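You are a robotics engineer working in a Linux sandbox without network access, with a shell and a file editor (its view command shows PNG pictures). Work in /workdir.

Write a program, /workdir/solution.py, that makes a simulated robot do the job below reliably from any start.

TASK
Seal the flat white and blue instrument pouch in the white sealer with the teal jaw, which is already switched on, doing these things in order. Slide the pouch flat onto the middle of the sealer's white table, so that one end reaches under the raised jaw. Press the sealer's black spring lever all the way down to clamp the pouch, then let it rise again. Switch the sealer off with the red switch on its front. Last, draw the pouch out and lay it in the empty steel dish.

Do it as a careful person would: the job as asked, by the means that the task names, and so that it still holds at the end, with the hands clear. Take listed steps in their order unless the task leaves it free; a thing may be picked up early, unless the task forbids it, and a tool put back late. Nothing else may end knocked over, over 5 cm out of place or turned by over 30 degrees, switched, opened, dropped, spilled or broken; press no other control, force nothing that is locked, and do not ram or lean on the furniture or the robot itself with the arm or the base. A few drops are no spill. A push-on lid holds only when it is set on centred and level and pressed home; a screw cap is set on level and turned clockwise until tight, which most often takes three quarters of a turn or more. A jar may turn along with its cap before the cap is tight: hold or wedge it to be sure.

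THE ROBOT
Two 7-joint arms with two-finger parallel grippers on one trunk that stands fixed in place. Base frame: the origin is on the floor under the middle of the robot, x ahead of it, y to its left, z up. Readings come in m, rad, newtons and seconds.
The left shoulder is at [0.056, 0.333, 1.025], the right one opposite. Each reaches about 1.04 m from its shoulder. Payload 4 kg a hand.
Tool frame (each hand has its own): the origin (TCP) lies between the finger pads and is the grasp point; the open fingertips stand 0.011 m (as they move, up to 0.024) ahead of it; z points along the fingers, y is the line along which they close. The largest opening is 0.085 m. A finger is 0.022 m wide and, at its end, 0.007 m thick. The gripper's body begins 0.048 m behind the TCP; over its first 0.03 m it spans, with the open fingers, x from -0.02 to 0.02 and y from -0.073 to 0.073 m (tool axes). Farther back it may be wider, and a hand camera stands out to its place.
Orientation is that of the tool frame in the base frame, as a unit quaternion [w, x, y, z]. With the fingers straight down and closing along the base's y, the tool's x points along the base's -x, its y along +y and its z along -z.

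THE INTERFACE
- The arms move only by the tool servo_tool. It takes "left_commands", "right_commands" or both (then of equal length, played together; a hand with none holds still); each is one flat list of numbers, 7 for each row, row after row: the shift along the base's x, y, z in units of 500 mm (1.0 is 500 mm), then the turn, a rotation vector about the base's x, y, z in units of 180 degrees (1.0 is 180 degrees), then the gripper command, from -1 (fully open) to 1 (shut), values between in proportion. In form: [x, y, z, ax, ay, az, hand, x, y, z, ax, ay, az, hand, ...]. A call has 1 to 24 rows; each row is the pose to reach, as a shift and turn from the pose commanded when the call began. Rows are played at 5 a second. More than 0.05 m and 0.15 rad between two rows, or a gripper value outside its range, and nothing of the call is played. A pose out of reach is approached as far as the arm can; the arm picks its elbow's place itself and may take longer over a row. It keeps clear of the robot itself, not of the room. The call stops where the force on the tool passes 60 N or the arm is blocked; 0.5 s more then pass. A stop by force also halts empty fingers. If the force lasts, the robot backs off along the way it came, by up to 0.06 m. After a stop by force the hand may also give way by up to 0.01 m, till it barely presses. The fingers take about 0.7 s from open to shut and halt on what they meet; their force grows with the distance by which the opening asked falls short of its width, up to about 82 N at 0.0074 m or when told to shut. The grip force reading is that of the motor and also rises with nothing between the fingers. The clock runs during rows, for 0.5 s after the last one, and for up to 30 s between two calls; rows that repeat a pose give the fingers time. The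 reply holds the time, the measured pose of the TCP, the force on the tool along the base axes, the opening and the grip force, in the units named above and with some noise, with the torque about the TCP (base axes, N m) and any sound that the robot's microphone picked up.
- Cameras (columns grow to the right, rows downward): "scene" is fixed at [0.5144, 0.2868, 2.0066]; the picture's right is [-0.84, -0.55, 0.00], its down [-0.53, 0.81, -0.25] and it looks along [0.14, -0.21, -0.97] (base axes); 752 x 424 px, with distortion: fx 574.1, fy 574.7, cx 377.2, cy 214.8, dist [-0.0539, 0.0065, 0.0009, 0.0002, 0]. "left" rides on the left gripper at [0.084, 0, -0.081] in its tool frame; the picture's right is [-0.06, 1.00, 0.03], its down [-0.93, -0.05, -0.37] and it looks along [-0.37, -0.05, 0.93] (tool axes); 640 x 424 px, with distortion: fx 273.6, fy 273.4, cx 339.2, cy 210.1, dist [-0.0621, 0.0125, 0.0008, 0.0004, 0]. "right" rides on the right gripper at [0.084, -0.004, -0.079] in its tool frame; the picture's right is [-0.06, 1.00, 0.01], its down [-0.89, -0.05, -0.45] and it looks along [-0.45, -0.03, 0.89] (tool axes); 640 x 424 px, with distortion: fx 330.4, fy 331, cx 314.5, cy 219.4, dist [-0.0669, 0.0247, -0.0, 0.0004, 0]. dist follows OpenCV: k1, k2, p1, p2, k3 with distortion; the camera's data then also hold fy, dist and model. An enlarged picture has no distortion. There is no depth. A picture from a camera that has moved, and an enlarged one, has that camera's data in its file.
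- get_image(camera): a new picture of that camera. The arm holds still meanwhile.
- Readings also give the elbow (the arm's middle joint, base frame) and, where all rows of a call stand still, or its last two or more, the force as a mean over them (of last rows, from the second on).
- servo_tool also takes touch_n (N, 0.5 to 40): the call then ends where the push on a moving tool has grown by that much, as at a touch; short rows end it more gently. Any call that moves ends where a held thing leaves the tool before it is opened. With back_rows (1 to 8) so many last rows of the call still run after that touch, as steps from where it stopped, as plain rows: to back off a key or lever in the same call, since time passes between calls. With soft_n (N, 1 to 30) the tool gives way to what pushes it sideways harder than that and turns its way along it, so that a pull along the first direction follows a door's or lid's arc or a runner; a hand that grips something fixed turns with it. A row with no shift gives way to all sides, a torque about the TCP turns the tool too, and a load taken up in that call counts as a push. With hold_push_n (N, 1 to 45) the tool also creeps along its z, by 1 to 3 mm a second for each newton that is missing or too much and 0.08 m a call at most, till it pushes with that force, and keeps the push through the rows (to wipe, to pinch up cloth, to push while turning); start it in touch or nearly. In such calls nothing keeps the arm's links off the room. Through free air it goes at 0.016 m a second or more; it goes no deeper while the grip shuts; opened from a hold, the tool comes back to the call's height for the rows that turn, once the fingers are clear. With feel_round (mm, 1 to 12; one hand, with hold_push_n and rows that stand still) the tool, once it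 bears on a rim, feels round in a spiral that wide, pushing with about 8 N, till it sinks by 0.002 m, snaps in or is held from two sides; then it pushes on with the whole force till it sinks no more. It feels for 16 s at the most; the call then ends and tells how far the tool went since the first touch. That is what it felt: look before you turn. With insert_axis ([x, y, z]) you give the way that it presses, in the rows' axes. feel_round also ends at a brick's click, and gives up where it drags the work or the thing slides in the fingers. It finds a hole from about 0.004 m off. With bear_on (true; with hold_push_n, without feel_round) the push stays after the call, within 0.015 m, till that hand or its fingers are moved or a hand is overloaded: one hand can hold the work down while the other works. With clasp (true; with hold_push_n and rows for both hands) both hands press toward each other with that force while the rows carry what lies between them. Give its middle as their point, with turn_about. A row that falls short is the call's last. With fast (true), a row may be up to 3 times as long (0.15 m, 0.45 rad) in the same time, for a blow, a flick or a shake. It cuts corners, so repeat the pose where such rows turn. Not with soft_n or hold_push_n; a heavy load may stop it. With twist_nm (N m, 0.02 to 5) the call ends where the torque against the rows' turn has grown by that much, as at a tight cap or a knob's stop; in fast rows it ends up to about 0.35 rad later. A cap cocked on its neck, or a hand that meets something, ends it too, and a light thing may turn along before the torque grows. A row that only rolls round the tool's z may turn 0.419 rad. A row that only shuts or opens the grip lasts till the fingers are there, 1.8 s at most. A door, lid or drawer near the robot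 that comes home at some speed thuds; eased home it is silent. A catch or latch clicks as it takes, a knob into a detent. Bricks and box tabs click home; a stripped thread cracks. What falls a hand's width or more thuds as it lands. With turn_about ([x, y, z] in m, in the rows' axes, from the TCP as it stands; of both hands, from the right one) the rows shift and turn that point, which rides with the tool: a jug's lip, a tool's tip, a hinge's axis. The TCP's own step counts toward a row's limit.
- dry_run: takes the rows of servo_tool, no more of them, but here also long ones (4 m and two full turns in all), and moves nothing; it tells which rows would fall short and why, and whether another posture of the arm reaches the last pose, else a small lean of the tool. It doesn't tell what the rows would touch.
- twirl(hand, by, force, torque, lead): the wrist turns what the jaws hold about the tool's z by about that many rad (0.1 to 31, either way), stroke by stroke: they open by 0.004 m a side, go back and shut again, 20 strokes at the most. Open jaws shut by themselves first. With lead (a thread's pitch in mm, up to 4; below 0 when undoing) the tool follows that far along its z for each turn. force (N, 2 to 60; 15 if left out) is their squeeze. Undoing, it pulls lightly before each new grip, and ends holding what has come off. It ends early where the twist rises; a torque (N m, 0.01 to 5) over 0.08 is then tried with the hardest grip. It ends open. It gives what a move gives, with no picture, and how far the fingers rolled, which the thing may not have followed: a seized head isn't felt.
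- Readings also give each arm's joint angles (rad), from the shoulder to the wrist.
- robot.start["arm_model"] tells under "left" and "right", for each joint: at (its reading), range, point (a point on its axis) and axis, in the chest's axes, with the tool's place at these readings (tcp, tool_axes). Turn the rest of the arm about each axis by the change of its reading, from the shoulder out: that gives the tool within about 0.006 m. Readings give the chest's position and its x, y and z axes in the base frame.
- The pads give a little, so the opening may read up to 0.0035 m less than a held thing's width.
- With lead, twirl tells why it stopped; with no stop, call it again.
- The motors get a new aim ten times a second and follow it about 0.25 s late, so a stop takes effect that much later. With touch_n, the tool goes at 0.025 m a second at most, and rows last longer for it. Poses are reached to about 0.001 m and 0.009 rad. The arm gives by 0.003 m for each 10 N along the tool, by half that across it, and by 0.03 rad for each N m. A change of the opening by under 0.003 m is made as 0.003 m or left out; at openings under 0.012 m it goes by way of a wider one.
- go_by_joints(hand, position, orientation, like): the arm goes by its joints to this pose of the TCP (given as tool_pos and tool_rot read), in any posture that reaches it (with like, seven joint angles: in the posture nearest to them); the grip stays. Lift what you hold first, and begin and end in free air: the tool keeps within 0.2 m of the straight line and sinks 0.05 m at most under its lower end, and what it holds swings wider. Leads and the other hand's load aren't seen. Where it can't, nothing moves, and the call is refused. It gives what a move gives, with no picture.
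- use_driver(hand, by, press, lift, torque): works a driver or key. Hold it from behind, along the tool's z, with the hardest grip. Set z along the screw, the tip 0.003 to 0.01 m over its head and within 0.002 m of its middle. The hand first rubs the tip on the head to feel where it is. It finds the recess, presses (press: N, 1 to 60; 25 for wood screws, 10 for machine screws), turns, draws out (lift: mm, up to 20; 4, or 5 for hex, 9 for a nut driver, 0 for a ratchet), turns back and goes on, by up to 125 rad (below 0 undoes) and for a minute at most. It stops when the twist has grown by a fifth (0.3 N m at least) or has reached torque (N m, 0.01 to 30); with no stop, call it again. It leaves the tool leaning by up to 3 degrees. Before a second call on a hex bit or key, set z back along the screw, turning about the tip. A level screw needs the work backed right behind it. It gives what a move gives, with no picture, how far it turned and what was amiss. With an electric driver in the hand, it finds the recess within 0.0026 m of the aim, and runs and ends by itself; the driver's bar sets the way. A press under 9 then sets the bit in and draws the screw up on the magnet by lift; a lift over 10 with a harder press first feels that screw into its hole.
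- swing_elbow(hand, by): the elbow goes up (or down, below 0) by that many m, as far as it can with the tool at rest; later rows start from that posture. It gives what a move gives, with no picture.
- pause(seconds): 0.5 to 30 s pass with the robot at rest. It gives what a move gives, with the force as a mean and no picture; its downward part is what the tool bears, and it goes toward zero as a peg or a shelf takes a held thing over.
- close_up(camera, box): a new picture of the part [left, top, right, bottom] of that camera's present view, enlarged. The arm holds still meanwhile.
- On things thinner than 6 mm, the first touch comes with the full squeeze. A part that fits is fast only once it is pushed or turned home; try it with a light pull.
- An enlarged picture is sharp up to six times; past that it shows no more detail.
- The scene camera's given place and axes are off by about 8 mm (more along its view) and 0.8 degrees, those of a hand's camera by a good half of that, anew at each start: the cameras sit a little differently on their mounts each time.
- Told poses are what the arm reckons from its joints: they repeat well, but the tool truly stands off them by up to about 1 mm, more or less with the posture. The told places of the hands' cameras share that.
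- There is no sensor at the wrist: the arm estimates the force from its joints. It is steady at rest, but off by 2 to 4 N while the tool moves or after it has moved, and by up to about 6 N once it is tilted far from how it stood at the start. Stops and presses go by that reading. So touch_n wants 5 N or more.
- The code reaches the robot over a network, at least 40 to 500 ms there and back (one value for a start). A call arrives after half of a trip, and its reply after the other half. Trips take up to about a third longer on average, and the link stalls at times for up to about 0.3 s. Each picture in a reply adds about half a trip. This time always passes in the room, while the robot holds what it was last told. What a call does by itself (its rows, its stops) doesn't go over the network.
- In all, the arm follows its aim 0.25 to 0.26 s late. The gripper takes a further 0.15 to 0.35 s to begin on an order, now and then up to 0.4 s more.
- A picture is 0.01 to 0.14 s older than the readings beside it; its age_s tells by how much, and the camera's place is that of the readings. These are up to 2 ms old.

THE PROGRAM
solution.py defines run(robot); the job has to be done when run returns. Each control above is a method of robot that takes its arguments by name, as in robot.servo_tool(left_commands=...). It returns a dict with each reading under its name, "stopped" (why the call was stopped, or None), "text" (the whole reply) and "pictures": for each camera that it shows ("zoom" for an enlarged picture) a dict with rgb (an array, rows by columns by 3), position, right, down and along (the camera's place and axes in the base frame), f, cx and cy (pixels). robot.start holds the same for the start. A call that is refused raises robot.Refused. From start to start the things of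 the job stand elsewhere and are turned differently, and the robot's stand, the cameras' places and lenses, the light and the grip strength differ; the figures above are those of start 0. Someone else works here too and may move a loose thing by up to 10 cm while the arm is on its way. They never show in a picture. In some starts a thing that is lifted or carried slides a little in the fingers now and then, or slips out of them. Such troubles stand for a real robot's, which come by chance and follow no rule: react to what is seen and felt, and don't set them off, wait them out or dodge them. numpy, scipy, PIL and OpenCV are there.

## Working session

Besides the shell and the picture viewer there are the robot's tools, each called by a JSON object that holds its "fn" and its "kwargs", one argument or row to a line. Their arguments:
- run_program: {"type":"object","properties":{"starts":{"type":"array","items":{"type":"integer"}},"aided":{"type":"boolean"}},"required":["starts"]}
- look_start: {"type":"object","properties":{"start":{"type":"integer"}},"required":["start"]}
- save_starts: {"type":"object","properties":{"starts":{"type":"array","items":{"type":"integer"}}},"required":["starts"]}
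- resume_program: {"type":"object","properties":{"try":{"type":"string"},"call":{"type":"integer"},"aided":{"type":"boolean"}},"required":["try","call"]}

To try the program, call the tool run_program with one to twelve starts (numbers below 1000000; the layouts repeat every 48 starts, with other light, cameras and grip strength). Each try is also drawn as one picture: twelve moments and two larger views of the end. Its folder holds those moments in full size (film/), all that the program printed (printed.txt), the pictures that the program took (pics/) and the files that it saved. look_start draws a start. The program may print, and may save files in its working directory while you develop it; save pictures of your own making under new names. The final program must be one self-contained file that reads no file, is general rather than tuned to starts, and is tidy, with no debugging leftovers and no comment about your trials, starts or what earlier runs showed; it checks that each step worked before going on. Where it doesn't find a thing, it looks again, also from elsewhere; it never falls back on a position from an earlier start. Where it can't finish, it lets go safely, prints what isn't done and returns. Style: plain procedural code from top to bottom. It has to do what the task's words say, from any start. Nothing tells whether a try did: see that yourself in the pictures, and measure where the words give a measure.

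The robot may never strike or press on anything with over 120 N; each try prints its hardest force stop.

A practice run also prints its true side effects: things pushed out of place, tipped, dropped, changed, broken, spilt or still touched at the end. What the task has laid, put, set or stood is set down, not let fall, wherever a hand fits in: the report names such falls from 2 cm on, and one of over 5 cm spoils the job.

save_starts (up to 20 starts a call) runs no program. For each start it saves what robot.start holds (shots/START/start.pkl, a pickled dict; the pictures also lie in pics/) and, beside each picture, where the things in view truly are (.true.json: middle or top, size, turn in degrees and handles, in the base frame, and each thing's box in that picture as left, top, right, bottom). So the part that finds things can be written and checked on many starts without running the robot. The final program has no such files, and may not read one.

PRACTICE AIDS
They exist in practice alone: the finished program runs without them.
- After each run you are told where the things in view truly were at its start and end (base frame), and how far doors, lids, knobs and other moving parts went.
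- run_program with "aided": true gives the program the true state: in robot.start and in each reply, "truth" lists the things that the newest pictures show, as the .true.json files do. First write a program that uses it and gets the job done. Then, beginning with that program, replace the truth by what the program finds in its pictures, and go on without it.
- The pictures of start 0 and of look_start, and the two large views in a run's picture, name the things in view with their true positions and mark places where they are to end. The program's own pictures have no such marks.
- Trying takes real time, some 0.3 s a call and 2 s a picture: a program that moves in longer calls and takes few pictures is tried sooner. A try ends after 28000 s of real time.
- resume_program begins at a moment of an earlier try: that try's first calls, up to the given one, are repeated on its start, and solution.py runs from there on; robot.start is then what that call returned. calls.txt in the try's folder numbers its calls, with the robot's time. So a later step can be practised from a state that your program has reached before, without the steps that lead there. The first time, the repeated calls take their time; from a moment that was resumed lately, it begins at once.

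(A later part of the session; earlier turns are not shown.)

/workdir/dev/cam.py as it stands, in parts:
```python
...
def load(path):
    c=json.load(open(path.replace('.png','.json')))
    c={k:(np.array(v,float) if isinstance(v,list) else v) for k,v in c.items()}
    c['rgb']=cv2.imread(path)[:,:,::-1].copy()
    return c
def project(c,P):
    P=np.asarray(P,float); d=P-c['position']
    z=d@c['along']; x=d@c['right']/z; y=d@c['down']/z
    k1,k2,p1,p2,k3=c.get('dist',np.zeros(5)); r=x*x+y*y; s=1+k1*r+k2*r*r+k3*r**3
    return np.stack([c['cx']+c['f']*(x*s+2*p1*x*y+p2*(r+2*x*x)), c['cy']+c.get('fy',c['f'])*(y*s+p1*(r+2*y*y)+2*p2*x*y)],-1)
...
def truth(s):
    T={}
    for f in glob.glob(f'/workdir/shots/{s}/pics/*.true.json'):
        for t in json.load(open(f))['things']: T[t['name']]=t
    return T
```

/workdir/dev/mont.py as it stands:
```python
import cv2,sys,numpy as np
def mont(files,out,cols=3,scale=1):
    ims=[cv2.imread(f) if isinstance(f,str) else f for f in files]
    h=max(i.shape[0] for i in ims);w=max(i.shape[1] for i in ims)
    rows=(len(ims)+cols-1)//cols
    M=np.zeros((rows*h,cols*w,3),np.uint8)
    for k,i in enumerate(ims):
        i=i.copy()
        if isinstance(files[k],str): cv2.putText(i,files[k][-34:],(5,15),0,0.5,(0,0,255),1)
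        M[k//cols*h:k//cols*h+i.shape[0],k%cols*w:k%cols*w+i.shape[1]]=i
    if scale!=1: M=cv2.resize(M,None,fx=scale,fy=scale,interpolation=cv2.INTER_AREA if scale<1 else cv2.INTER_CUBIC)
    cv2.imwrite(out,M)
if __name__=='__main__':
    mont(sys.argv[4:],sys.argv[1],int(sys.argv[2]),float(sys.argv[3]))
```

{"fn": "run_program", "kwargs": {
  "starts": [0,1,3,6,7,13],
  "aided": true
}}

```text
start 0: the program ran to its end; ended at 59 s after 38 calls; force stops 0; side effects: sealer bar was not taken as far as it goes; picture: runs/006_start0/film.png
truly, at the start (base frame, m): instrument pouch middle [0.515, 0.252, 0.864], turned -170.0 degrees; sealer table top [0.842, 0.283, 0.909], turned -88.0 degrees; sealer lever middle [0.903, 0.285, 0.985], turned to -0.0 degrees (shut 0.0, open 28.0); pouch sealer power switch middle [0.736, 0.205, 0.888], turned to 12.0 degrees (shut -12.0, open 12.0); instrument dish middle [0.586, -0.22, 0.867], turned 100.0 degrees; autoclave start button middle [0.57, 0.562, 1.029], slid to -0.0 (shut 0.0, open 0.003); autoclave power switch middle [0.565, 0.612, 1.029], turned to -12.0 degrees (shut -12.0, open 12.0); autoclave vent valve middle [0.561, 0.586, 0.944], turned to 0.0 degrees (shut 0.0, open 90.0)
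truly, at the end (base frame, m): instrument pouch middle [0.605, 0.198, 0.864], turned -105.0 degrees; sealer table top [0.842, 0.283, 0.909], turned -88.0 degrees; sealer lever middle [0.903, 0.285, 0.985], turned to -0.0 degrees (shut 0.0, open 28.0); pouch sealer power switch middle [0.736, 0.205, 0.888], turned to 12.0 degrees (shut -12.0, open 12.0); instrument dish middle [0.586, -0.22, 0.867], turned 100.0 degrees; cleaning drawer middle [0.687, 0.337, 0.717], slid to 0.0 (shut 0.0, open 0.45); pouch sealer middle [0.867, 0.284, 0.909], turned -88.0 degrees
truly, parts that move: sealer lever turns from 0 (shut) to 28 (open) degrees: -0 at the start, -0 to -0 on the way, -0 at the end; pouch sealer power switch turns from -12 (shut) to 12 (open) degrees: 12 at the start, 12 to 12 on the way, 12 at the end; autoclave start button slides from 0 (shut) to 3 (open) mm: -0 at the start, -0 to -0 on the way, -0 at the end; autoclave power switch turns from -12 (shut) to 12 (open) degrees: -12 at the start, -12 to -12 on the way, -12 at the end; autoclave vent valve turns from 0 (shut) to 90 (open) degrees: 0 at the start, 0 to 0 on the way, 0 at the end; cleaning drawer slides from 0 (shut) to 450 (open) mm: 0 at the start, 0 to 0 on the way, 0 at the end; glove drawer slides from 0 (shut) to 450 (open) mm: 0 at the start, 0 to 0 on the way, 0 at the end; ultrasonic bath lid turns from 0 (shut) to 100 (open) degrees: -0 at the start, -0 to -0 on the way, -0 at the end
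start REL mm -138 11 deg -80 tilt 0 F [0.0, 0.0, 0.0] z 0.3254 0.0852
options 77
goj 0.55 [-0.26  0.25 -0.61  1.44  0.15  1.49  1.05] [ 0.16  0.73 -0.13  1.32  0.1   1.1  -0.3 ]
goj t 5.3 p [0.4505, 0.2497, 1.1002] F [-0.4, -0.1, 1.2] T [-0.02, 0.03, -0.13] open 0.0852 gf 0.1 q [-0.269, 0.26, -0.628, 1.435, 0.154, 1.497, 1.047] {} 
touch 0.030 REL mm 0 0 deg 0 tilt 0 F [-0.5, 1.2, 2.1] z 0.0295 0.0304
   drag REL mm -4 2 deg -37 tilt 0 F [-4.7, 4.8, 8.5] z 0.0304 0.0304
touch 0.040 REL mm 0 0 deg 0 tilt 0 F [-1.1, 0.8, 1.1] z 0.0241 0.0399
   drag REL mm -7 -1 deg 13 tilt 0 F [0.3, 3.9, 8.2] z 0.0243 0.0411
touch 0.022 REL mm 0 -3 deg -1 tilt 0 F [0.6, 0.7, 1.2] z 0.0319 0.0219
   drag REL mm 7 -4 deg -45 tilt 1 F [0.4, 0.2, 8.4] z 0.0329 0.0224
touch 0.034 REL mm -1 0 deg 0 tilt 0 F [0.7, 0.4, 1.7] z 0.0267 0.0343
   drag REL mm 1 1 deg -16 tilt 0 F [2.0, -0.4, 8.7] z 0.0283 0.0343
long REL mm 5 -4 deg -15 tilt 0 F [10.2, 0.7, 25.1] z 0.0293 0.0252
long REL mm 1 -2 deg -15 tilt 1 F [-1.4, 1.0, 23.0] z 0.0281 0.0328
bare [8.9, 0.2, 14.3]
bare [-8.4, 1.2, 13.8]

start 1: the program ran to its end; ended at 57 s after 38 calls; force stops 0; side effects: sealer bar was not taken as far as it goes; picture: runs/006_start1/film.png
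truly, at the start (base frame, m): instrument pouch middle [0.619, 0.289, 0.866], turned 104.0 degrees; sealer table top [0.84, 0.122, 0.911], turned -92.0 degrees; sealer lever middle [0.901, 0.12, 0.987], turned to -0.0 degrees (shut 0.0, open 28.0); pouch sealer power switch middle [0.728, 0.051, 0.89], turned to 12.0 degrees (shut -12.0, open 12.0); instrument dish middle [0.534, -0.153, 0.869], turned -72.0 degrees; autoclave start button middle [0.636, 0.481, 1.031], slid to -0.0 (shut 0.0, open 0.003); autoclave power switch middle [0.637, 0.531, 1.031], turned to -12.0 degrees (shut -12.0, open 12.0); autoclave vent valve middle [0.63, 0.506, 0.946], turned to 0.0 degrees (shut 0.0, open 90.0)
truly, at the end (base frame, m): instrument pouch middle [0.628, 0.201, 0.866], turned 89.0 degrees; sealer table top [0.84, 0.122, 0.911], turned -92.0 degrees; sealer lever middle [0.901, 0.12, 0.987], turned to -0.0 degrees (shut 0.0, open 28.0); pouch sealer power switch middle [0.728, 0.051, 0.89], turned to 12.0 degrees (shut -12.0, open 12.0); instrument dish middle [0.534, -0.153, 0.869], turned -72.0 degrees; cleaning drawer middle [0.726, 0.243, 0.719], slid to 0.0 (shut 0.0, open 0.45); autoclave start button middle [0.636, 0.481, 1.031], slid to -0.0 (shut 0.0, open 0.003); autoclave vent valve middle [0.63, 0.506, 0.946], turned to 0.0 degrees (shut 0.0, open 90.0); pouch sealer middle [0.865, 0.121, 0.911], turned -92.0 degrees; autoclave power switch middle [0.637, 0.531, 1.031], turned to -12.0 degrees (shut -12.0, open 12.0); autoclave middle [0.834, 0.64, 1.034], turned -92.0 degrees; autoclave door middle [0.656, 0.706, 1.003], turned to 0.0 degrees (shut 0.0, open 105.0)
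truly, parts that move: sealer lever turns from 0 (shut) to 28 (open) degrees: -0 at the start, -0 to -0 on the way, -0 at the end; pouch sealer power switch turns from -12 (shut) to 12 (open) degrees: 12 at the start, 12 to 12 on the way, 12 at the end; autoclave start button slides from 0 (shut) to 3 (open) mm: -0 at the start, -0 to -0 on the way, -0 at the end; autoclave power switch turns from -12 (shut) to 12 (open) degrees: -12 at the start, -12 to -12 on the way, -12 at the end; autoclave vent valve turns from 0 (shut) to 90 (open) degrees: 0 at the start, 0 to 0 on the way, 0 at the end; cleaning drawer slides from 0 (shut) to 450 (open) mm: 0 at the start, 0 to 0 on the way, 0 at the end; autoclave door turns from 0 (shut) to 105 (open) degrees: 0 at the start, 0 to 0 on the way, 0 at the end
start REL mm -241 -26 deg 14 tilt 0 F [0.0, 0.0, 0.0] z 0.3248 0.0853
options 86
goj 0.56 [ 0.04  0.21 -0.21  1.45  0.04  1.48 -0.49] [ 0.12  0.73 -0.21  1.32  0.15  1.11 -0.35]
goj t 10.8 p [0.4495, 0.2499, 1.1004] F [-0.3, -0.7, -0.7] T [0.0, 0.01, -0.12] open 0.0853 gf 0.0 q [0.073, 0.209, -0.157, 1.449, 0.028, 1.485, -0.473] {} 
touch 0.030 REL mm 0 1 deg 0 tilt 0 F [-0.2, -2.2, 0.5] z 0.0289 0.0299
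   drag REL mm 4 6 deg 40 tilt 1 F [0.7, 8.3, 9.8] z 0.0307 0.0316
touch 0.040 REL mm 0 -1 deg 0 tilt 0 F [0.2, -0.1, 1.4] z 0.0232 0.0397
   drag REL mm -3 1 deg -8 tilt 2 F [3.0, 4.3, 8.3] z 0.0239 0.0412
touch 0.022 REL mm -2 -3 deg 0 tilt 0 F [0.7, -2.3, 1.0] z 0.0307 0.022
   drag REL mm -5 -2 deg 51 tilt 1 F [0.4, -1.2, 8.2] z 0.032 0.022
touch 0.034 REL mm 0 0 deg 0 tilt 0 F [-0.6, 0.3, 1.9] z 0.0261 0.0339
   drag REL mm -3 0 deg -4 tilt 1 F [-4.8, 2.8, 7.2] z 0.0256 0.0357
long REL mm 0 -1 deg -3 tilt 0 F [-3.3, -2.1, 3.6] z 0.0251 0.0348
long REL mm -17 -1 deg -2 tilt 0 F [-16.1, -1.2, 20.8] z 0.0233 0.0377
bare [9.2, -0.9, 15.5]
bare [-8.9, -1.5, 14.8]

start 3: the program ran to its end; ended at 71 s after 38 calls; force stops 0; side effects: sealer bar was not taken as far as it goes; picture: runs/006_start3/film.png
truly, at the start (base frame, m): instrument pouch middle [0.634, 0.341, 0.87], turned -173.0 degrees; sealer table top [0.861, 0.229, 0.916], turned -87.0 degrees; sealer lever middle [0.922, 0.231, 0.991], turned to -0.0 degrees (shut 0.0, open 28.0); instrument dish middle [0.582, -0.206, 0.874], turned 8.0 degrees; autoclave power switch middle [0.604, 0.613, 1.035], turned to -12.0 degrees (shut -12.0, open 12.0); autoclave start button middle [0.607, 0.563, 1.036], slid to -0.0 (shut 0.0, open 0.003); autoclave vent valve middle [0.599, 0.587, 0.951], turned to 0.0 degrees (shut 0.0, open 90.0); autoclave door middle [0.611, 0.788, 1.007], turned to 0.0 degrees (shut 0.0, open 105.0)
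truly, at the end (base frame, m): instrument pouch middle [0.616, 0.202, 0.87], turned -92.0 degrees; sealer table top [0.861, 0.229, 0.916], turned -87.0 degrees; sealer lever middle [0.922, 0.231, 0.991], turned to -0.0 degrees (shut 0.0, open 28.0); instrument dish middle [0.582, -0.206, 0.874], turned 8.0 degrees; cleaning drawer middle [0.714, 0.332, 0.723], slid to 0.0 (shut 0.0, open 0.45); pouch sealer middle [0.886, 0.23, 0.916], turned -87.0 degrees
truly, parts that move: sealer lever turns from 0 (shut) to 28 (open) degrees: -0 at the start, -0 to -0 on the way, -0 at the end; autoclave power switch turns from -12 (shut) to 12 (open) degrees: -12 at the start, -12 to -12 on the way, -12 at the end; autoclave start button slides from 0 (shut) to 3 (open) mm: -0 at the start, -0 to -0 on the way, -0 at the end; autoclave vent valve turns from 0 (shut) to 90 (open) degrees: 0 at the start, 0 to 0 on the way, 0 at the end; autoclave door turns from 0 (shut) to 105 (open) degrees: 0 at the start, 0 to 0 on the way, 0 at the end; cleaning drawer slides from 0 (shut) to 450 (open) mm: 0 at the start, 0 to 0 on the way, 0 at the end; glove drawer slides from 0 (shut) to 450 (open) mm: 0 at the start, 0 to 0 on the way, 0 at the end; ultrasonic bath lid turns from 0 (shut) to 100 (open) degrees: -0 at the start, -0 to -0 on the way, -0 at the end
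start REL mm -372 275 deg -83 tilt 0 F [0.0, 0.0, 0.0] z 0.3236 0.0851
options 76
goj 0.56 [ 0.08  0.21 -0.16  1.45  0.03  1.48  1.22] [ 0.36  0.76  0.27  1.24 -0.2   1.17 -0.09]
goj t 11.2 p [0.45, 0.2495, 1.1] F [0.0, 2.1, 0.0] T [-0.33, -0.07, -0.06] open 0.0851 gf 0.1 q [0.07, 0.211, -0.168, 1.449, 0.037, 1.485, 1.211] {} 
touch 0.030 REL mm 0 -1 deg 0 tilt 0 F [1.1, 1.7, 0.9] z 0.029 0.0297
   drag REL mm 0 0 deg -4 tilt 0 F [-0.5, 2.4, 7.1] z 0.029 0.0304
touch 0.040 REL mm -1 -1 deg 1 tilt 0 F [-0.4, 0.6, 0.3] z 0.0232 0.0407
   drag REL mm -3 0 deg 9 tilt 0 F [-0.2, 1.4, 8.4] z 0.0229 0.0411
touch 0.022 REL mm -1 -3 deg 0 tilt 0 F [-0.6, 0.7, 1.0] z 0.0309 0.0224
   drag REL mm 2 -1 deg -26 tilt 0 F [-0.2, 0.2, 8.4] z 0.0303 0.024
touch 0.034 REL mm -3 0 deg 0 tilt 0 F [-1.0, 1.2, 1.7] z 0.0256 0.0343
   drag REL mm -3 0 deg -5 tilt 1 F [-1.6, 0.2, 7.8] z 0.025 0.0367
long REL mm -2 0 deg -5 tilt 3 F [5.1, 0.6, 25.3] z 0.025 0.0387
long REL mm -3 1 deg -4 tilt 3 F [-6.7, 1.3, 25.3] z 0.0251 0.0376
bare [9.0, 1.5, 15.2]
bare [-9.9, 1.8, 14.9]

start 6: the program ran to its end; ended at 57 s after 39 calls; force stops 0; side effects: sealer bar was not taken as far as it goes; picture: runs/006_start6/film.png
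truly, at the start (base frame, m): instrument pouch middle [0.579, 0.127, 0.861], turned -31.0 degrees; sealer table top [0.856, 0.273, 0.906], turned -84.0 degrees; sealer lever middle [0.917, 0.279, 0.981], turned to -0.0 degrees (shut 0.0, open 28.0); pouch sealer power switch middle [0.756, 0.188, 0.884], turned to 12.0 degrees (shut -12.0, open 12.0); instrument dish middle [0.606, -0.137, 0.864], turned 118.0 degrees
truly, at the end (base frame, m): instrument pouch middle [0.616, 0.195, 0.861], turned 57.0 degrees; sealer table top [0.856, 0.273, 0.906], turned -84.0 degrees; sealer lever middle [0.917, 0.279, 0.981], turned to -0.0 degrees (shut 0.0, open 28.0); pouch sealer power switch middle [0.756, 0.188, 0.884], turned to 12.0 degrees (shut -12.0, open 12.0); instrument dish middle [0.606, -0.137, 0.864], turned 118.0 degrees; cleaning drawer middle [0.703, 0.369, 0.714], slid to 0.0 (shut 0.0, open 0.45); pouch sealer middle [0.881, 0.276, 0.906], turned -84.0 degrees; autoclave vent valve middle [0.576, 0.618, 0.941], turned to 0.0 degrees (shut 0.0, open 90.0)
truly, parts that move: sealer lever turns from 0 (shut) to 28 (open) degrees: -0 at the start, -0 to -0 on the way, -0 at the end; pouch sealer power switch turns from -12 (shut) to 12 (open) degrees: 12 at the start, 12 to 12 on the way, 12 at the end; autoclave start button slides from 0 (shut) to 3 (open) mm: -0 at the start, -0 to -0 on the way, -0 at the end; autoclave vent valve turns from 0 (shut) to 90 (open) degrees: 0 at the start, 0 to 0 on the way, 0 at the end; autoclave power switch turns from -12 (shut) to 12 (open) degrees: -12 at the start, -12 to -12 on the way, -12 at the end; cleaning drawer slides from 0 (shut) to 450 (open) mm: 0 at the start, 0 to 0 on the way, 0 at the end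; glove drawer slides from 0 (shut) to 450 (open) mm: 0 at the start, 0 to 0 on the way, 0 at the end; ultrasonic bath start button slides from 0 (shut) to 3 (open) mm: -0 at the start, -0 to -0 on the way, -0 at the end
start REL mm -281 102 deg 59 tilt 0 F [0.0, 0.0, 0.0] z 0.4039 0.085
options 77
goj 0.56 [ 0.27  0.2   0.08  1.46 -0.02  1.48  1.93] [ 0.52  0.8   0.58  1.28 -0.43  1.19  0.08]
goj t 3.5 p [0.4498, 0.2501, 1.0999] F [0.3, -1.4, -0.3] T [0.18, -0.13, 0.21] open 0.085 gf 0.0 q [0.278, 0.199, 0.099, 1.461, -0.017, 1.48, 1.932] {} 
touch 0.030 REL mm -59 72 deg -2 tilt 0 F [0.5, -2.0, 2.6] z 0.0235 0.0296
   drag REL mm 78 8 deg -71 tilt 0 F [0.3, -4.5, 7.9] z 0.0235 0.03
touch 0.040 REL mm 0 0 deg 0 tilt 0 F [0.8, -1.0, 1.9] z 0.0235 0.041
   drag REL mm -1 3 deg 0 tilt 2 F [5.5, -1.4, 7.0] z 0.0242 0.041
touch 0.022 REL mm 2 -5 deg 0 tilt 0 F [1.0, -0.9, 1.2] z 0.0319 0.0215
   drag REL mm 12 -5 deg -60 tilt 1 F [1.0, -3.4, 8.6] z 0.0325 0.0215
touch 0.034 REL mm 0 0 deg 0 tilt 0 F [0.4, -1.3, 1.6] z 0.0267 0.0335
   drag REL mm 1 -2 deg -35 tilt 0 F [1.1, -1.9, 1.1] z 0.0303 0.0335
long REL mm 2 -4 deg -32 tilt 0 F [6.7, -2.5, 26.0] z 0.0293 0.0343
long REL mm -2 -2 deg -31 tilt 0 F [-10.7, -3.7, 25.7] z 0.0293 0.0343
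bare [11.3, -0.5, 15.1]
bare [-10.4, -1.4, 15.7]

start 7: the program ran to its end; ended at 73 s after 38 calls; force stops 0; side effects: sealer bar was not taken as far as it goes; picture: runs/006_start7/film.png
truly, at the start (base frame, m): instrument pouch middle [0.55, 0.195, 0.864], turned -49.0 degrees; sealer table top [0.853, 0.154, 0.909], turned -90.0 degrees; sealer lever middle [0.914, 0.155, 0.985], turned to -0.0 degrees (shut 0.0, open 28.0); pouch sealer power switch middle [0.745, 0.079, 0.888], turned to 12.0 degrees (shut -12.0, open 12.0); instrument dish middle [0.559, -0.093, 0.868], turned 47.0 degrees; autoclave start button middle [0.613, 0.499, 1.03], slid to -0.0 (shut 0.0, open 0.003); autoclave power switch middle [0.612, 0.549, 1.029], turned to -12.0 degrees (shut -12.0, open 12.0); autoclave vent valve middle [0.606, 0.524, 0.945], turned to 0.0 degrees (shut 0.0, open 90.0)
truly, at the end (base frame, m): instrument pouch middle [0.613, 0.201, 0.864], turned -82.0 degrees; sealer table top [0.853, 0.154, 0.909], turned -90.0 degrees; sealer lever middle [0.914, 0.155, 0.985], turned to -0.0 degrees (shut 0.0, open 28.0); pouch sealer power switch middle [0.745, 0.079, 0.888], turned to 12.0 degrees (shut -12.0, open 12.0); instrument dish middle [0.559, -0.093, 0.868], turned 47.0 degrees; cleaning drawer middle [0.71, 0.264, 0.717], slid to 0.0 (shut 0.0, open 0.45); autoclave vent valve middle [0.606, 0.524, 0.945], turned to 0.0 degrees (shut 0.0, open 90.0); pouch sealer middle [0.878, 0.155, 0.91], turned -90.0 degrees; autoclave middle [0.806, 0.664, 1.032], turned -90.0 degrees
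truly, parts that move: sealer lever turns from 0 (shut) to 28 (open) degrees: -0 at the start, -0 to -0 on the way, -0 at the end; pouch sealer power switch turns from -12 (shut) to 12 (open) degrees: 12 at the start, 12 to 12 on the way, 12 at the end; autoclave start button slides from 0 (shut) to 3 (open) mm: -0 at the start, -0 to -0 on the way, -0 at the end; autoclave power switch turns from -12 (shut) to 12 (open) degrees: -12 at the start, -12 to -12 on the way, -12 at the end; autoclave vent valve turns from 0 (shut) to 90 (open) degrees: 0 at the start, 0 to 0 on the way, 0 at the end; cleaning drawer slides from 0 (shut) to 450 (open) mm: 0 at the start, 0 to 0 on the way, 0 at the end; glove drawer slides from 0 (shut) to 450 (open) mm: 0 at the start, 0 to 0 on the way, 0 at the end
start REL mm -172 65 deg 41 tilt 0 F [0.0, 0.0, 0.0] z 0.3232 0.0853
options 81
goj 0.56 [ 0.08  0.21 -0.15  1.45  0.03  1.48 -0.95] [ 0.07  0.77 -0.31  1.27  0.24  1.14 -0.4 ]
goj t 12.7 p [0.4501, 0.25, 1.0994] F [0.7, 1.1, 0.3] T [-0.19, 0.04, 0.23] open 0.0853 gf 0.1 q [0.127, 0.208, -0.087, 1.452, 0.014, 1.484, -0.929] {} 
touch 0.030 REL mm 0 0 deg 0 tilt 0 F [0.4, -0.1, 1.6] z 0.0292 0.0299
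   drag REL mm -6 -2 deg 42 tilt 1 F [-2.7, -0.4, 8.6] z 0.0311 0.0304
touch 0.040 REL mm 0 0 deg -1 tilt 0 F [-0.3, 0.7, 1.8] z 0.0228 0.04
   drag REL mm 1 1 deg -3 tilt 0 F [-0.5, 4.2, 7.5] z 0.0226 0.0403
touch 0.022 REL mm -2 1 deg 0 tilt 0 F [-0.7, 0.9, 0.5] z 0.0309 0.022
   drag REL mm -5 0 deg 39 tilt 2 F [1.6, -4.0, 7.1] z 0.0318 0.0223
touch 0.034 REL mm -2 3 deg -1 tilt 1 F [0.6, 0.5, 2.4] z 0.0287 0.0339
   drag REL mm 1 1 deg 10 tilt 2 F [-3.1, 0.1, 6.8] z 0.0286 0.0339
long REL mm 2 0 deg 10 tilt 4 F [11.3, 1.0, 24.4] z 0.0282 0.0351
long REL mm 2 1 deg 9 tilt 1 F [-9.0, 0.6, 24.0] z 0.0268 0.036
bare [10.5, 0.7, 16.1]
bare [-10.0, 1.8, 14.9]

start 13: the program ran to its end; ended at 61 s after 38 calls; force stops 0; side effects: sealer bar was not taken as far as it goes; picture: runs/006_start13/film.png
truly, at the start (base frame, m): instrument pouch middle [0.674, 0.346, 0.858], turned -41.0 degrees; sealer table top [0.872, 0.232, 0.904], turned -88.0 degrees; sealer lever middle [0.933, 0.234, 0.979], turned to -0.0 degrees (shut 0.0, open 28.0); pouch sealer power switch middle [0.767, 0.153, 0.882], turned to 12.0 degrees (shut -12.0, open 12.0); instrument dish middle [0.692, -0.153, 0.862], turned -128.0 degrees; autoclave vent valve middle [0.614, 0.593, 0.939], turned to 0.0 degrees (shut 0.0, open 90.0); autoclave door middle [0.628, 0.794, 0.995], turned to 0.0 degrees (shut 0.0, open 105.0)
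truly, at the end (base frame, m): instrument pouch middle [0.629, 0.202, 0.858], turned 90.0 degrees; sealer table top [0.872, 0.232, 0.904], turned -88.0 degrees; sealer lever middle [0.933, 0.234, 0.979], turned to -0.0 degrees (shut 0.0, open 28.0); pouch sealer power switch middle [0.767, 0.153, 0.882], turned to 12.0 degrees (shut -12.0, open 12.0); instrument dish middle [0.692, -0.153, 0.862], turned -128.0 degrees; cleaning drawer middle [0.726, 0.337, 0.711], slid to 0.0 (shut 0.0, open 0.45); pouch sealer middle [0.897, 0.232, 0.904], turned -88.0 degrees; autoclave vent valve middle [0.614, 0.593, 0.939], turned to 0.0 degrees (shut 0.0, open 90.0)
truly, parts that move: sealer lever turns from 0 (shut) to 28 (open) degrees: -0 at the start, -0 to -0 on the way, -0 at the end; pouch sealer power switch turns from -12 (shut) to 12 (open) degrees: 12 at the start, 12 to 12 on the way, 12 at the end; autoclave vent valve turns from 0 (shut) to 90 (open) degrees: 0 at the start, 0 to 0 on the way, 0 at the end; autoclave door turns from 0 (shut) to 105 (open) degrees: 0 at the start, 0 to 0 on the way, 0 at the end; cleaning drawer slides from 0 (shut) to 450 (open) mm: 0 at the start, 0 to 0 on the way, 0 at the end; glove drawer slides from 0 (shut) to 450 (open) mm: 0 at the start, 0 to 0 on the way, 0 at the end; ultrasonic bath lid turns from 0 (shut) to 100 (open) degrees: -0 at the start, -0 to -0 on the way, -0 at the end; ultrasonic bath start button slides from 0 (shut) to 3 (open) mm: -0 at the start, -0 to -0 on the way, -0 at the end
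start REL mm -410 268 deg 49 tilt 0 F [0.0, 0.0, 0.0] z 0.324 0.0852
options 73
goj 0.56 [ 0.24  0.2   0.05  1.45 -0.01  1.48  2.1 ] [ 0.53  0.84  0.63  1.21 -0.49  1.23  0.1 ]
goj t 12.9 p [0.4503, 0.2502, 1.1002] F [-0.2, 1.2, 0.8] T [-0.24, -0.02, 0.11] open 0.0852 gf 0.0 q [0.192, 0.204, -0.007, 1.454, 0.0, 1.484, 2.086] {} 
touch 0.030 REL mm 1 -1 deg 0 tilt 1 F [-2.8, -0.3, 2.3] z 0.0298 0.0304
   drag REL mm 1 0 deg -6 tilt 1 F [-0.7, 0.6, 9.0] z 0.0292 0.0304
touch 0.040 REL mm -1 -2 deg 0 tilt 0 F [-1.8, -1.2, 0.2] z 0.0235 0.0404
   drag REL mm -2 -1 deg 5 tilt 0 F [-0.9, -0.8, 7.9] z 0.0231 0.0404
touch 0.022 REL mm 2 -2 deg 0 tilt 1 F [-1.7, -0.4, 2.8] z 0.0314 0.0224
   drag REL mm 4 -1 deg -11 tilt 0 F [0.6, -1.6, 7.2] z 0.0305 0.0228
touch 0.034 REL mm -1 -3 deg 1 tilt 1 F [-2.1, -1.9, 0.8] z 0.0298 0.0344
   drag REL mm 2 1 deg -9 tilt 8 F [-1.2, 0.7, 7.4] z 0.0318 0.0348
long REL mm 1 0 deg -3 tilt 1 F [3.5, -1.8, 29.9] z 0.0255 0.0352
long REL mm 1 0 deg -1 tilt 2 F [-3.7, -0.7, 24.8] z 0.0258 0.0352
bare [10.1, -0.6, 15.8]
bare [-7.2, -0.4, 12.0]
```

```bash
cd /workdir/dev; cat > m2.py <<'E'
from cam import *
from mont import mont
import pickle
from scipy.spatial.transform import Rotation as Rot
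ims=[]
for s in range(0,6):
    st=pickle.load(open(f'/workdir/shots/{s}/start.pkl','rb'))
    for h in (('left','right')[s%2],):
        c=st['pictures'][h]; R=Rot.from_quat(np.roll(st[h+'_tool_rot'],-1)); p=np.array(st[h+'_tool_pos'])
        for sg in (-1,1):
            w=st[h+'_opening']/2
            V=np.array([[x,sg*y,z] for x in(-.011,.011) for y in (w,w+.007) for z in (.011,.011-.0375)])
            px=project(c,p+R.apply(V)); m=px.mean(0).astype(int)-60
            im=cv2.resize(c['rgb'][m[1]:m[1]+120,m[0]:m[0]+120,::-1],None,fx=4,fy=4,interpolation=cv2.INTER_CUBIC)
            im=(255*(im/255)**0.6).astype(np.uint8)
            for q in px: cv2.circle(im,tuple(((q-m+.5)*4).astype(int).tolist()),2,(0,0,255),-1)
            ims.append(im)
mont(ims,'/workdir/view/a.png',4,0.8)
E
python3 m2.py
```

```text
(no output)
```

View /workdir/view/a.png

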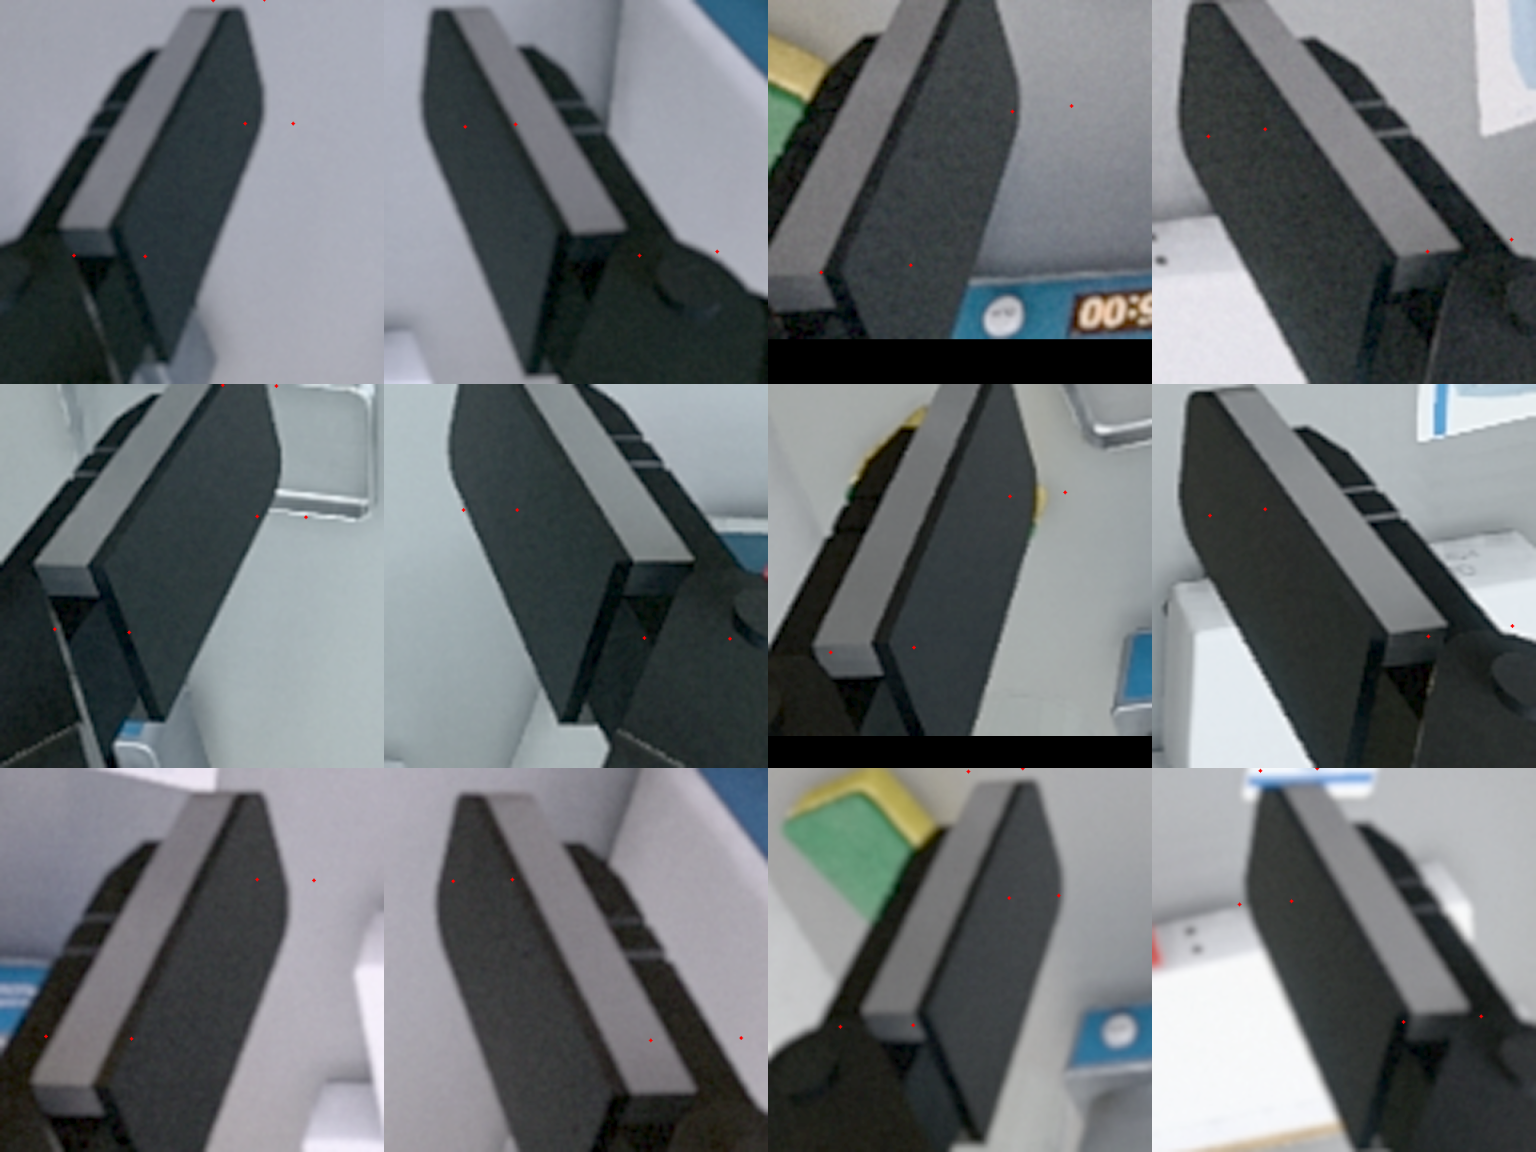

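```bash
cd /workdir/dev; cat > vision.py <<'E'
import cv2
import numpy as np
from scipy.optimize import least_squares
from scipy.spatial.transform import Rotation as Rot

UP = np.array([0.0, 0.0, 1.0])
DEG = np.pi / 180
CELL = 0.0025


def way(heading):
    return np.array([np.cos(heading), np.sin(heading), 0.0])


def wrap(angle, period=2 * np.pi):
    return (angle + period / 2) % period - period / 2


def at(place, points):
    """Base-frame position of points given in a place (x, y, z, heading)."""
    return place[:3] + np.asarray(points, float) @ Rot.from_euler('z', place[3]).as_matrix().T


def within(place, points):
    """Inverse of at()."""
    return (points - place[:3]) @ Rot.from_euler('z', place[3]).as_matrix()


def project(pic, points):
    d = points - pic['position']
    z = np.maximum(d @ pic['along'], 1e-3)
    x, y = d @ pic['right'] / z, d @ pic['down'] / z
    k1, k2, p1, p2, k3 = pic.get('dist', np.zeros(5))
    r = np.minimum(x * x + y * y, 3.0)
    x, y = np.clip(x, -3, 3), np.clip(y, -3, 3)
    s = 1 + r * (k1 + r * (k2 + r * k3))
    return np.stack([pic['cx'] + pic['f'] * (x * s + 2 * p1 * x * y + p2 * (r + 2 * x * x)),
                     pic['cy'] + pic.get('fy', pic['f']) * (y * s + p1 * (r + 2 * y * y) + 2 * p2 * x * y)], -1)


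def shade(pic, kind):
    """One number a pixel that hardly depends on the exposure."""
    r, g, b = cv2.split(cv2.GaussianBlur(np.asarray(pic['rgb'], np.float32), (0, 0), 0.7))
    grey = (r + g + b) / 3 + 15
    if kind == 'light':
        return grey / 128
    if kind == 'log':
        return np.log(grey)
    return {'blue': b - r, 'teal': np.minimum(g, b) - r, 'red': r - np.maximum(g, b)}[kind] / grey


def sample(image, pixels):
    pixels = pixels.astype(np.float32)
    return cv2.remap(image, pixels[..., 0], pixels[..., 1], cv2.INTER_LINEAR, borderMode=cv2.BORDER_REPLICATE)


def in_view(pic, pixels, margin=1):
    rows, columns = pic['rgb'].shape[:2]
    return ((pixels >= margin) & (pixels <= [columns - 1 - margin, rows - 1 - margin])).all(-1)


def patch(plan, x0, x1, y0, y1):
    """For each cell of a plan view, the mean over a rectangle that lies so far from it."""
    size = [2 * int(abs(d) / CELL / 2) + 1 for d in (x1 - x0, y1 - y0)]
    shift = [-round(c / 2 / CELL) for c in (y0 + y1, x0 + x1)]
    return np.roll(cv2.blur(plan, size), shift, (0, 1))


def search(pic, centre, radius, layers, rate, headings):
    """Best-rated place near centre. rate() gets turned plan views, one for each (shade, height)."""
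    n = int((radius + 0.19) / CELL)
    x, y = np.meshgrid(*[np.arange(-n, n + 1) * CELL] * 2)
    grid = centre[:3] + np.stack([x, y, 0 * x], -1)
    plans = [sample(shade(pic, kind), project(pic, grid + height * UP)) for kind, height in layers]
    seen = np.float32(in_view(pic, project(pic, grid)) & (np.hypot(x, y) <= radius))
    best = (-np.inf, None)
    for heading in headings:
        turn = cv2.getRotationMatrix2D((n, n), heading / DEG, 1)
        valid, *turned = [cv2.warpAffine(p, turn, x.shape) for p in [seen] + plans]
        rating = np.where(valid > 0.5, rate(*turned), -np.inf)
        cell = np.unravel_index(rating.argmax(), rating.shape)
        if rating[cell] > best[0]:
            best = (rating[cell], np.r_[at(np.r_[centre[:3], heading], [x[cell], y[cell], 0]), heading])
    return best


def rate_pouch(blue):
    """A long pale blue blister between white margins, and a deep blue stripe ahead of it."""
    white = np.maximum.reduce([patch(blue, -0.05, 0.06, 0.025, 0.035), patch(blue, -0.05, 0.06, -0.035, -0.025),
                               patch(blue, -0.082, -0.072, -0.03, 0.03)])
    blister = np.minimum(patch(blue, -0.055, 0, -0.015, 0.015), patch(blue, 0, 0.055, -0.015, 0.015))
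    stripe = np.minimum(patch(blue, 0.068, 0.075, 0.01, 0.034), patch(blue, 0.068, 0.075, -0.034, -0.01))
    return np.sqrt(np.maximum(blister - white, 0) * np.maximum(stripe - white, 0))


def rate_dish(log):
    """Four sharp rim lines round a smooth floor."""
    gx, gy = [cv2.Sobel(log, -1, i, 1 - i, scale=0.125) for i in (1, 0)]
    ends, sides = np.abs(gx) - np.abs(gy), np.abs(gy) - np.abs(gx)
    rims = [patch(ends, s * 0.083, s * 0.092, -0.035, 0.035) for s in (-1, 1)]
    rims += [patch(sides, 0, e * 0.075, s * 0.043, s * 0.052) for s in (-1, 1) for e in (-1, 1)]
    floor = patch(np.hypot(gx, gy), -0.06, 0.06, -0.024, 0.024)
    return np.exp(np.mean(np.log(np.maximum(rims, 1e-4)), 0)) - floor


def rate_sealer(table, teal, bar):
    """Two teal cheeks, a teal jaw between them and a black bar above, behind a white table."""
    plain = patch(teal, -0.07, -0.03, -0.08, 0.08)
    cheeks = [patch(teal, 0.095, 0.15, s * 0.145, s * 0.165) for s in (-1, 1)]
    colour = (cheeks[0] + cheeks[1] + patch(teal, 0.06, 0.09, -0.12, 0.12)) / 3 - plain
    black = np.maximum.reduce([patch(bar, 0.027, 0.043, y - 0.03, y + 0.03) for y in (-0.1, 0, 0.1)])
    return np.sqrt(np.maximum(colour, 0) * np.maximum(patch(table, -0.09, -0.01, -0.1, 0.1) - black, 0))


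def edge(kind, a, b, n, signed=True):
    """n points from a to b. Seen from the camera, the shade is higher on the left of that way."""
    a, b = np.array(a, float), np.array(b, float)
    return [(kind, signed, p, p + 0.001 * (b - a) / np.linalg.norm(b - a)) for p in np.linspace(a, b, n)]


def outline(kind, corners, z=0.0, signed=True):
    """Edges of a level polygon, given anticlockwise, with the higher shade inside."""
    corners = [np.array([x, y, z]) for x, y in corners]
    return [point for a, b in zip(corners, corners[1:] + corners[:1])
            for point in edge(kind, a + 0.15 * (b - a), b - 0.15 * (b - a),
                              2 + int(np.linalg.norm(b - a) / 0.006), signed)]


def fit(pic, edges, pixels_of, guess, spread, reaches):
    """Moves a model's edges onto those of the picture. Returns its numbers and the share that matches."""
    kinds, signed, points, ahead = [np.array(column) for column in zip(*edges)]
    images = {kind: shade(pic, kind) for kind in set(kinds)}
    spread = np.array(spread, float)
    change = np.zeros(len(guess))
    for reach in reaches:
        pixels = pixels_of(guess + change * spread, points)
        along = pixels_of(guess + change * spread, ahead) - pixels
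        normal = along[:, ::-1] * [1, -1] / (np.linalg.norm(along, axis=1, keepdims=True) + 1e-9)
        steps = np.arange(-reach - 1, reach + 1.01, 0.25)
        lines = pixels[:, None] + steps[:, None] * normal[:, None]
        values = sum(sample(image, lines) * (kinds == kind)[:, None] for kind, image in images.items())
        rise = values[:, 8:] - values[:, :-8]
        rise = np.where(signed[:, None], rise, np.abs(rise))
        peak = (rise * (1 - 0.3 * (steps[4:-4] / reach) ** 2)).argmax(1)
        weight = np.maximum(rise, 0) ** 2 * (np.abs(np.arange(rise.shape[1]) - peak[:, None]) <= 6) + 1e-12
        found = pixels + normal * (weight @ steps[4:-4] / weight.sum(1))[:, None]
        usable = in_view(pic, found, 3) & (rise.max(1) > 0.035)

        def misses(c):
            return ((pixels_of(guess + c * spread, points) - found) * normal).sum(1)[usable]

        scale = max(0.5, reach / 5)
        change = least_squares(lambda c: np.r_[misses(c), 0.5 * c.repeat(4)], change, loss='cauchy', f_scale=scale).x
    return guess + change * spread, np.sum(np.abs(misses(change)) < 1.5) / len(points)


def tip_lead(opening):
    """How far the fingertips stand ahead of the TCP."""
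    return np.sqrt(0.0575 ** 2 - (opening / 2 - 0.0056) ** 2) - 0.033
E
cat > t1.py <<'E'
from vision import *
import cam,pickle,time,sys
from mont import mont
for s in range(36):
    st=pickle.load(open(f'/workdir/shots/{s}/start.pkl','rb')); T=cam.truth(s); pic=st['pictures']['scene']
    t=time.time()
    c=np.array([0.7,0.05,0.86])
    sp,P=search(pic,c,0.6,[('blue',0)],rate_pouch,np.arange(0,360,6)*DEG)
    sd,D=search(pic,c,0.6,[('log',0.014)],rate_dish,np.arange(0,180,4)*DEG)
    ss,S=search(pic,c+[0.15,0.1,0.05],0.35,[('log',0),('teal',0.04),('log',0.12)],rate_sealer,np.arange(-45,46,2)*DEG)
    e=lambda X,p,y,per:f"{(X[0]-p[0])*1000:5.0f}{(X[1]-p[1])*1000:5.0f}{wrap(X[3]/DEG-y,per):5.0f}"
    p,d,b=T['instrument pouch'],T['instrument dish'],T['sealer table']
    print(f"{s:2d} P {sp:.2f}{e(P,p['centre'],p['yaw']+90,360)} D {sd:.3f}{e(D,d['centre'],d['yaw'],180)} S {ss:.2f}{e(S,b['top'],b['yaw']+90,360)} {time.time()-t:.1f}")
E
python3 t1.py
```

```text
 0 P 0.36    4   13    2 D 0.096   -1   14    0 S 0.80    6    9   -1 1.2
 1 P 0.32   -5    1    4 D 0.165   -5   -8    0 S 0.81    2   -2    1 1.2
 2 P 0.35    3  -11    2 D 0.180   -0   -9    1 S 0.81    2   -9   -1 1.2
 3 P 0.21  365   56  -49 D 0.026 -308  274   84 S 0.64    3   -3    0 1.2
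 4 P 0.27  -13   -5   -2 D 0.089  -16    7    0 S 0.70  -14  -14   -1 1.2
 5 P 0.35  -14    6    2 D 0.135  -13    8    2 S 0.84   -8    8    1 1.2
 6 P 0.30  -12    3    1 D 0.180  -16   -3   -2 S 0.87   -6   -5   -1 1.2
 7 P 0.26  -20  -16    1 D 0.179  -24  -14    1 S 0.75  -20  -17    1 1.2
 8 P 0.27  354  -69  103 D 0.052  -13    8    4 S 0.65  -11    4    2 1.2
 9 P 0.30  -16  -13    3 D 0.170  -14  -10    0 S 0.90  -15   -6    0 1.2
10 P 0.32  368    3   25 D 0.142   -6  -19   -3 S 0.84    4  -19    0 1.2
11 P 0.37   -2    1   -2 D 0.086    1   -1    3 S 0.85    5   -1    1 1.3
12 P 0.30  325 -189  -32 D 0.090    9   -1    0 S 0.80   15   -7    0 1.3
13 P 0.32    2  -16   -1 D 0.156    5  -20    0 S 0.74    7  -18    1 1.2
14 P 0.24  438  136  109 D 0.176    7  -22    0 S 0.75   11  -24   -1 1.3
15 P 0.37    4  -15   -2 D 0.208    5  -14    0 S 0.86    2  -14    0 1.2
16 P 0.36    2   -8   -2 D 0.138    1   -4    0 S 0.88   -3   -7    1 1.3
17 P 0.24  465   81  -87 D 0.124    9    6   -3 S 0.78   11   -2   -1 1.2
18 P 0.24  414  252   19 D 0.072   -3   12    4 S 0.71   -3    6    1 1.3
19 P 0.27  434 -173  -89 D 0.097   -3  -21    1 S 0.76   -1  -22    0 1.2
20 P 0.36  -26   13    0 D 0.157  -23   11   -1 S 0.82  -18   11    1 1.2
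21 P 0.24  290 -405 -131 D 0.080   -8   -9    0 S 0.73   -3   -9   -1 1.3
22 P 0.24    1  -17    2 D 0.092    2  -19    3 S 0.67    2  -14    1 1.2
23 P 0.28   -1   -3    1 D 0.095    2    1    0 S 0.78    4   -4    1 1.2
24 P 0.32  389 -285  -66 D 0.066  -13   14    0 S 0.67  -16    5    2 1.3
25 P 0.30  446   41  109 D 0.141   13   10   -1 S 0.80   16    5    0 1.3
26 P 0.35  379   46   -1 D 0.155   -3  -15    3 S 0.87   -1  -16    1 1.2
27 P 0.32   -4  -15    2 D 0.182   -8  -12    0 S 0.83   -2  -13   -1 1.3
28 P 0.28  439  180   34 D 0.129  -11    1    0 S 0.79  -13   -5    0 1.2
29 P 0.38    9  -11    2 D 0.157    1  -12    0 S 0.82    3  -16    0 1.3
30 P 0.25    2  -11   -2 D 0.106   -1   -5    0 S 0.67   -5   -7    0 1.3
31 P 0.32   -3   -3    2 D 0.076   -6   -1    1 S 0.79   -3    2    0 1.3
32 P 0.29    1  -22   -1 D 0.088    3  -26    0 S 0.81    4  -21    0 1.2
33 P 0.34    0    5    3 D 0.120    2    9    2 S 0.81    1   12    1 1.2
34 P 0.26   -6    3    2 D 0.103   -1    6   -1 S 0.80   -5   -2    1 1.2
35 P 0.38    6   -5    0 D 0.200    1   -1    0 S 0.86    4  -12    0 1.2
```

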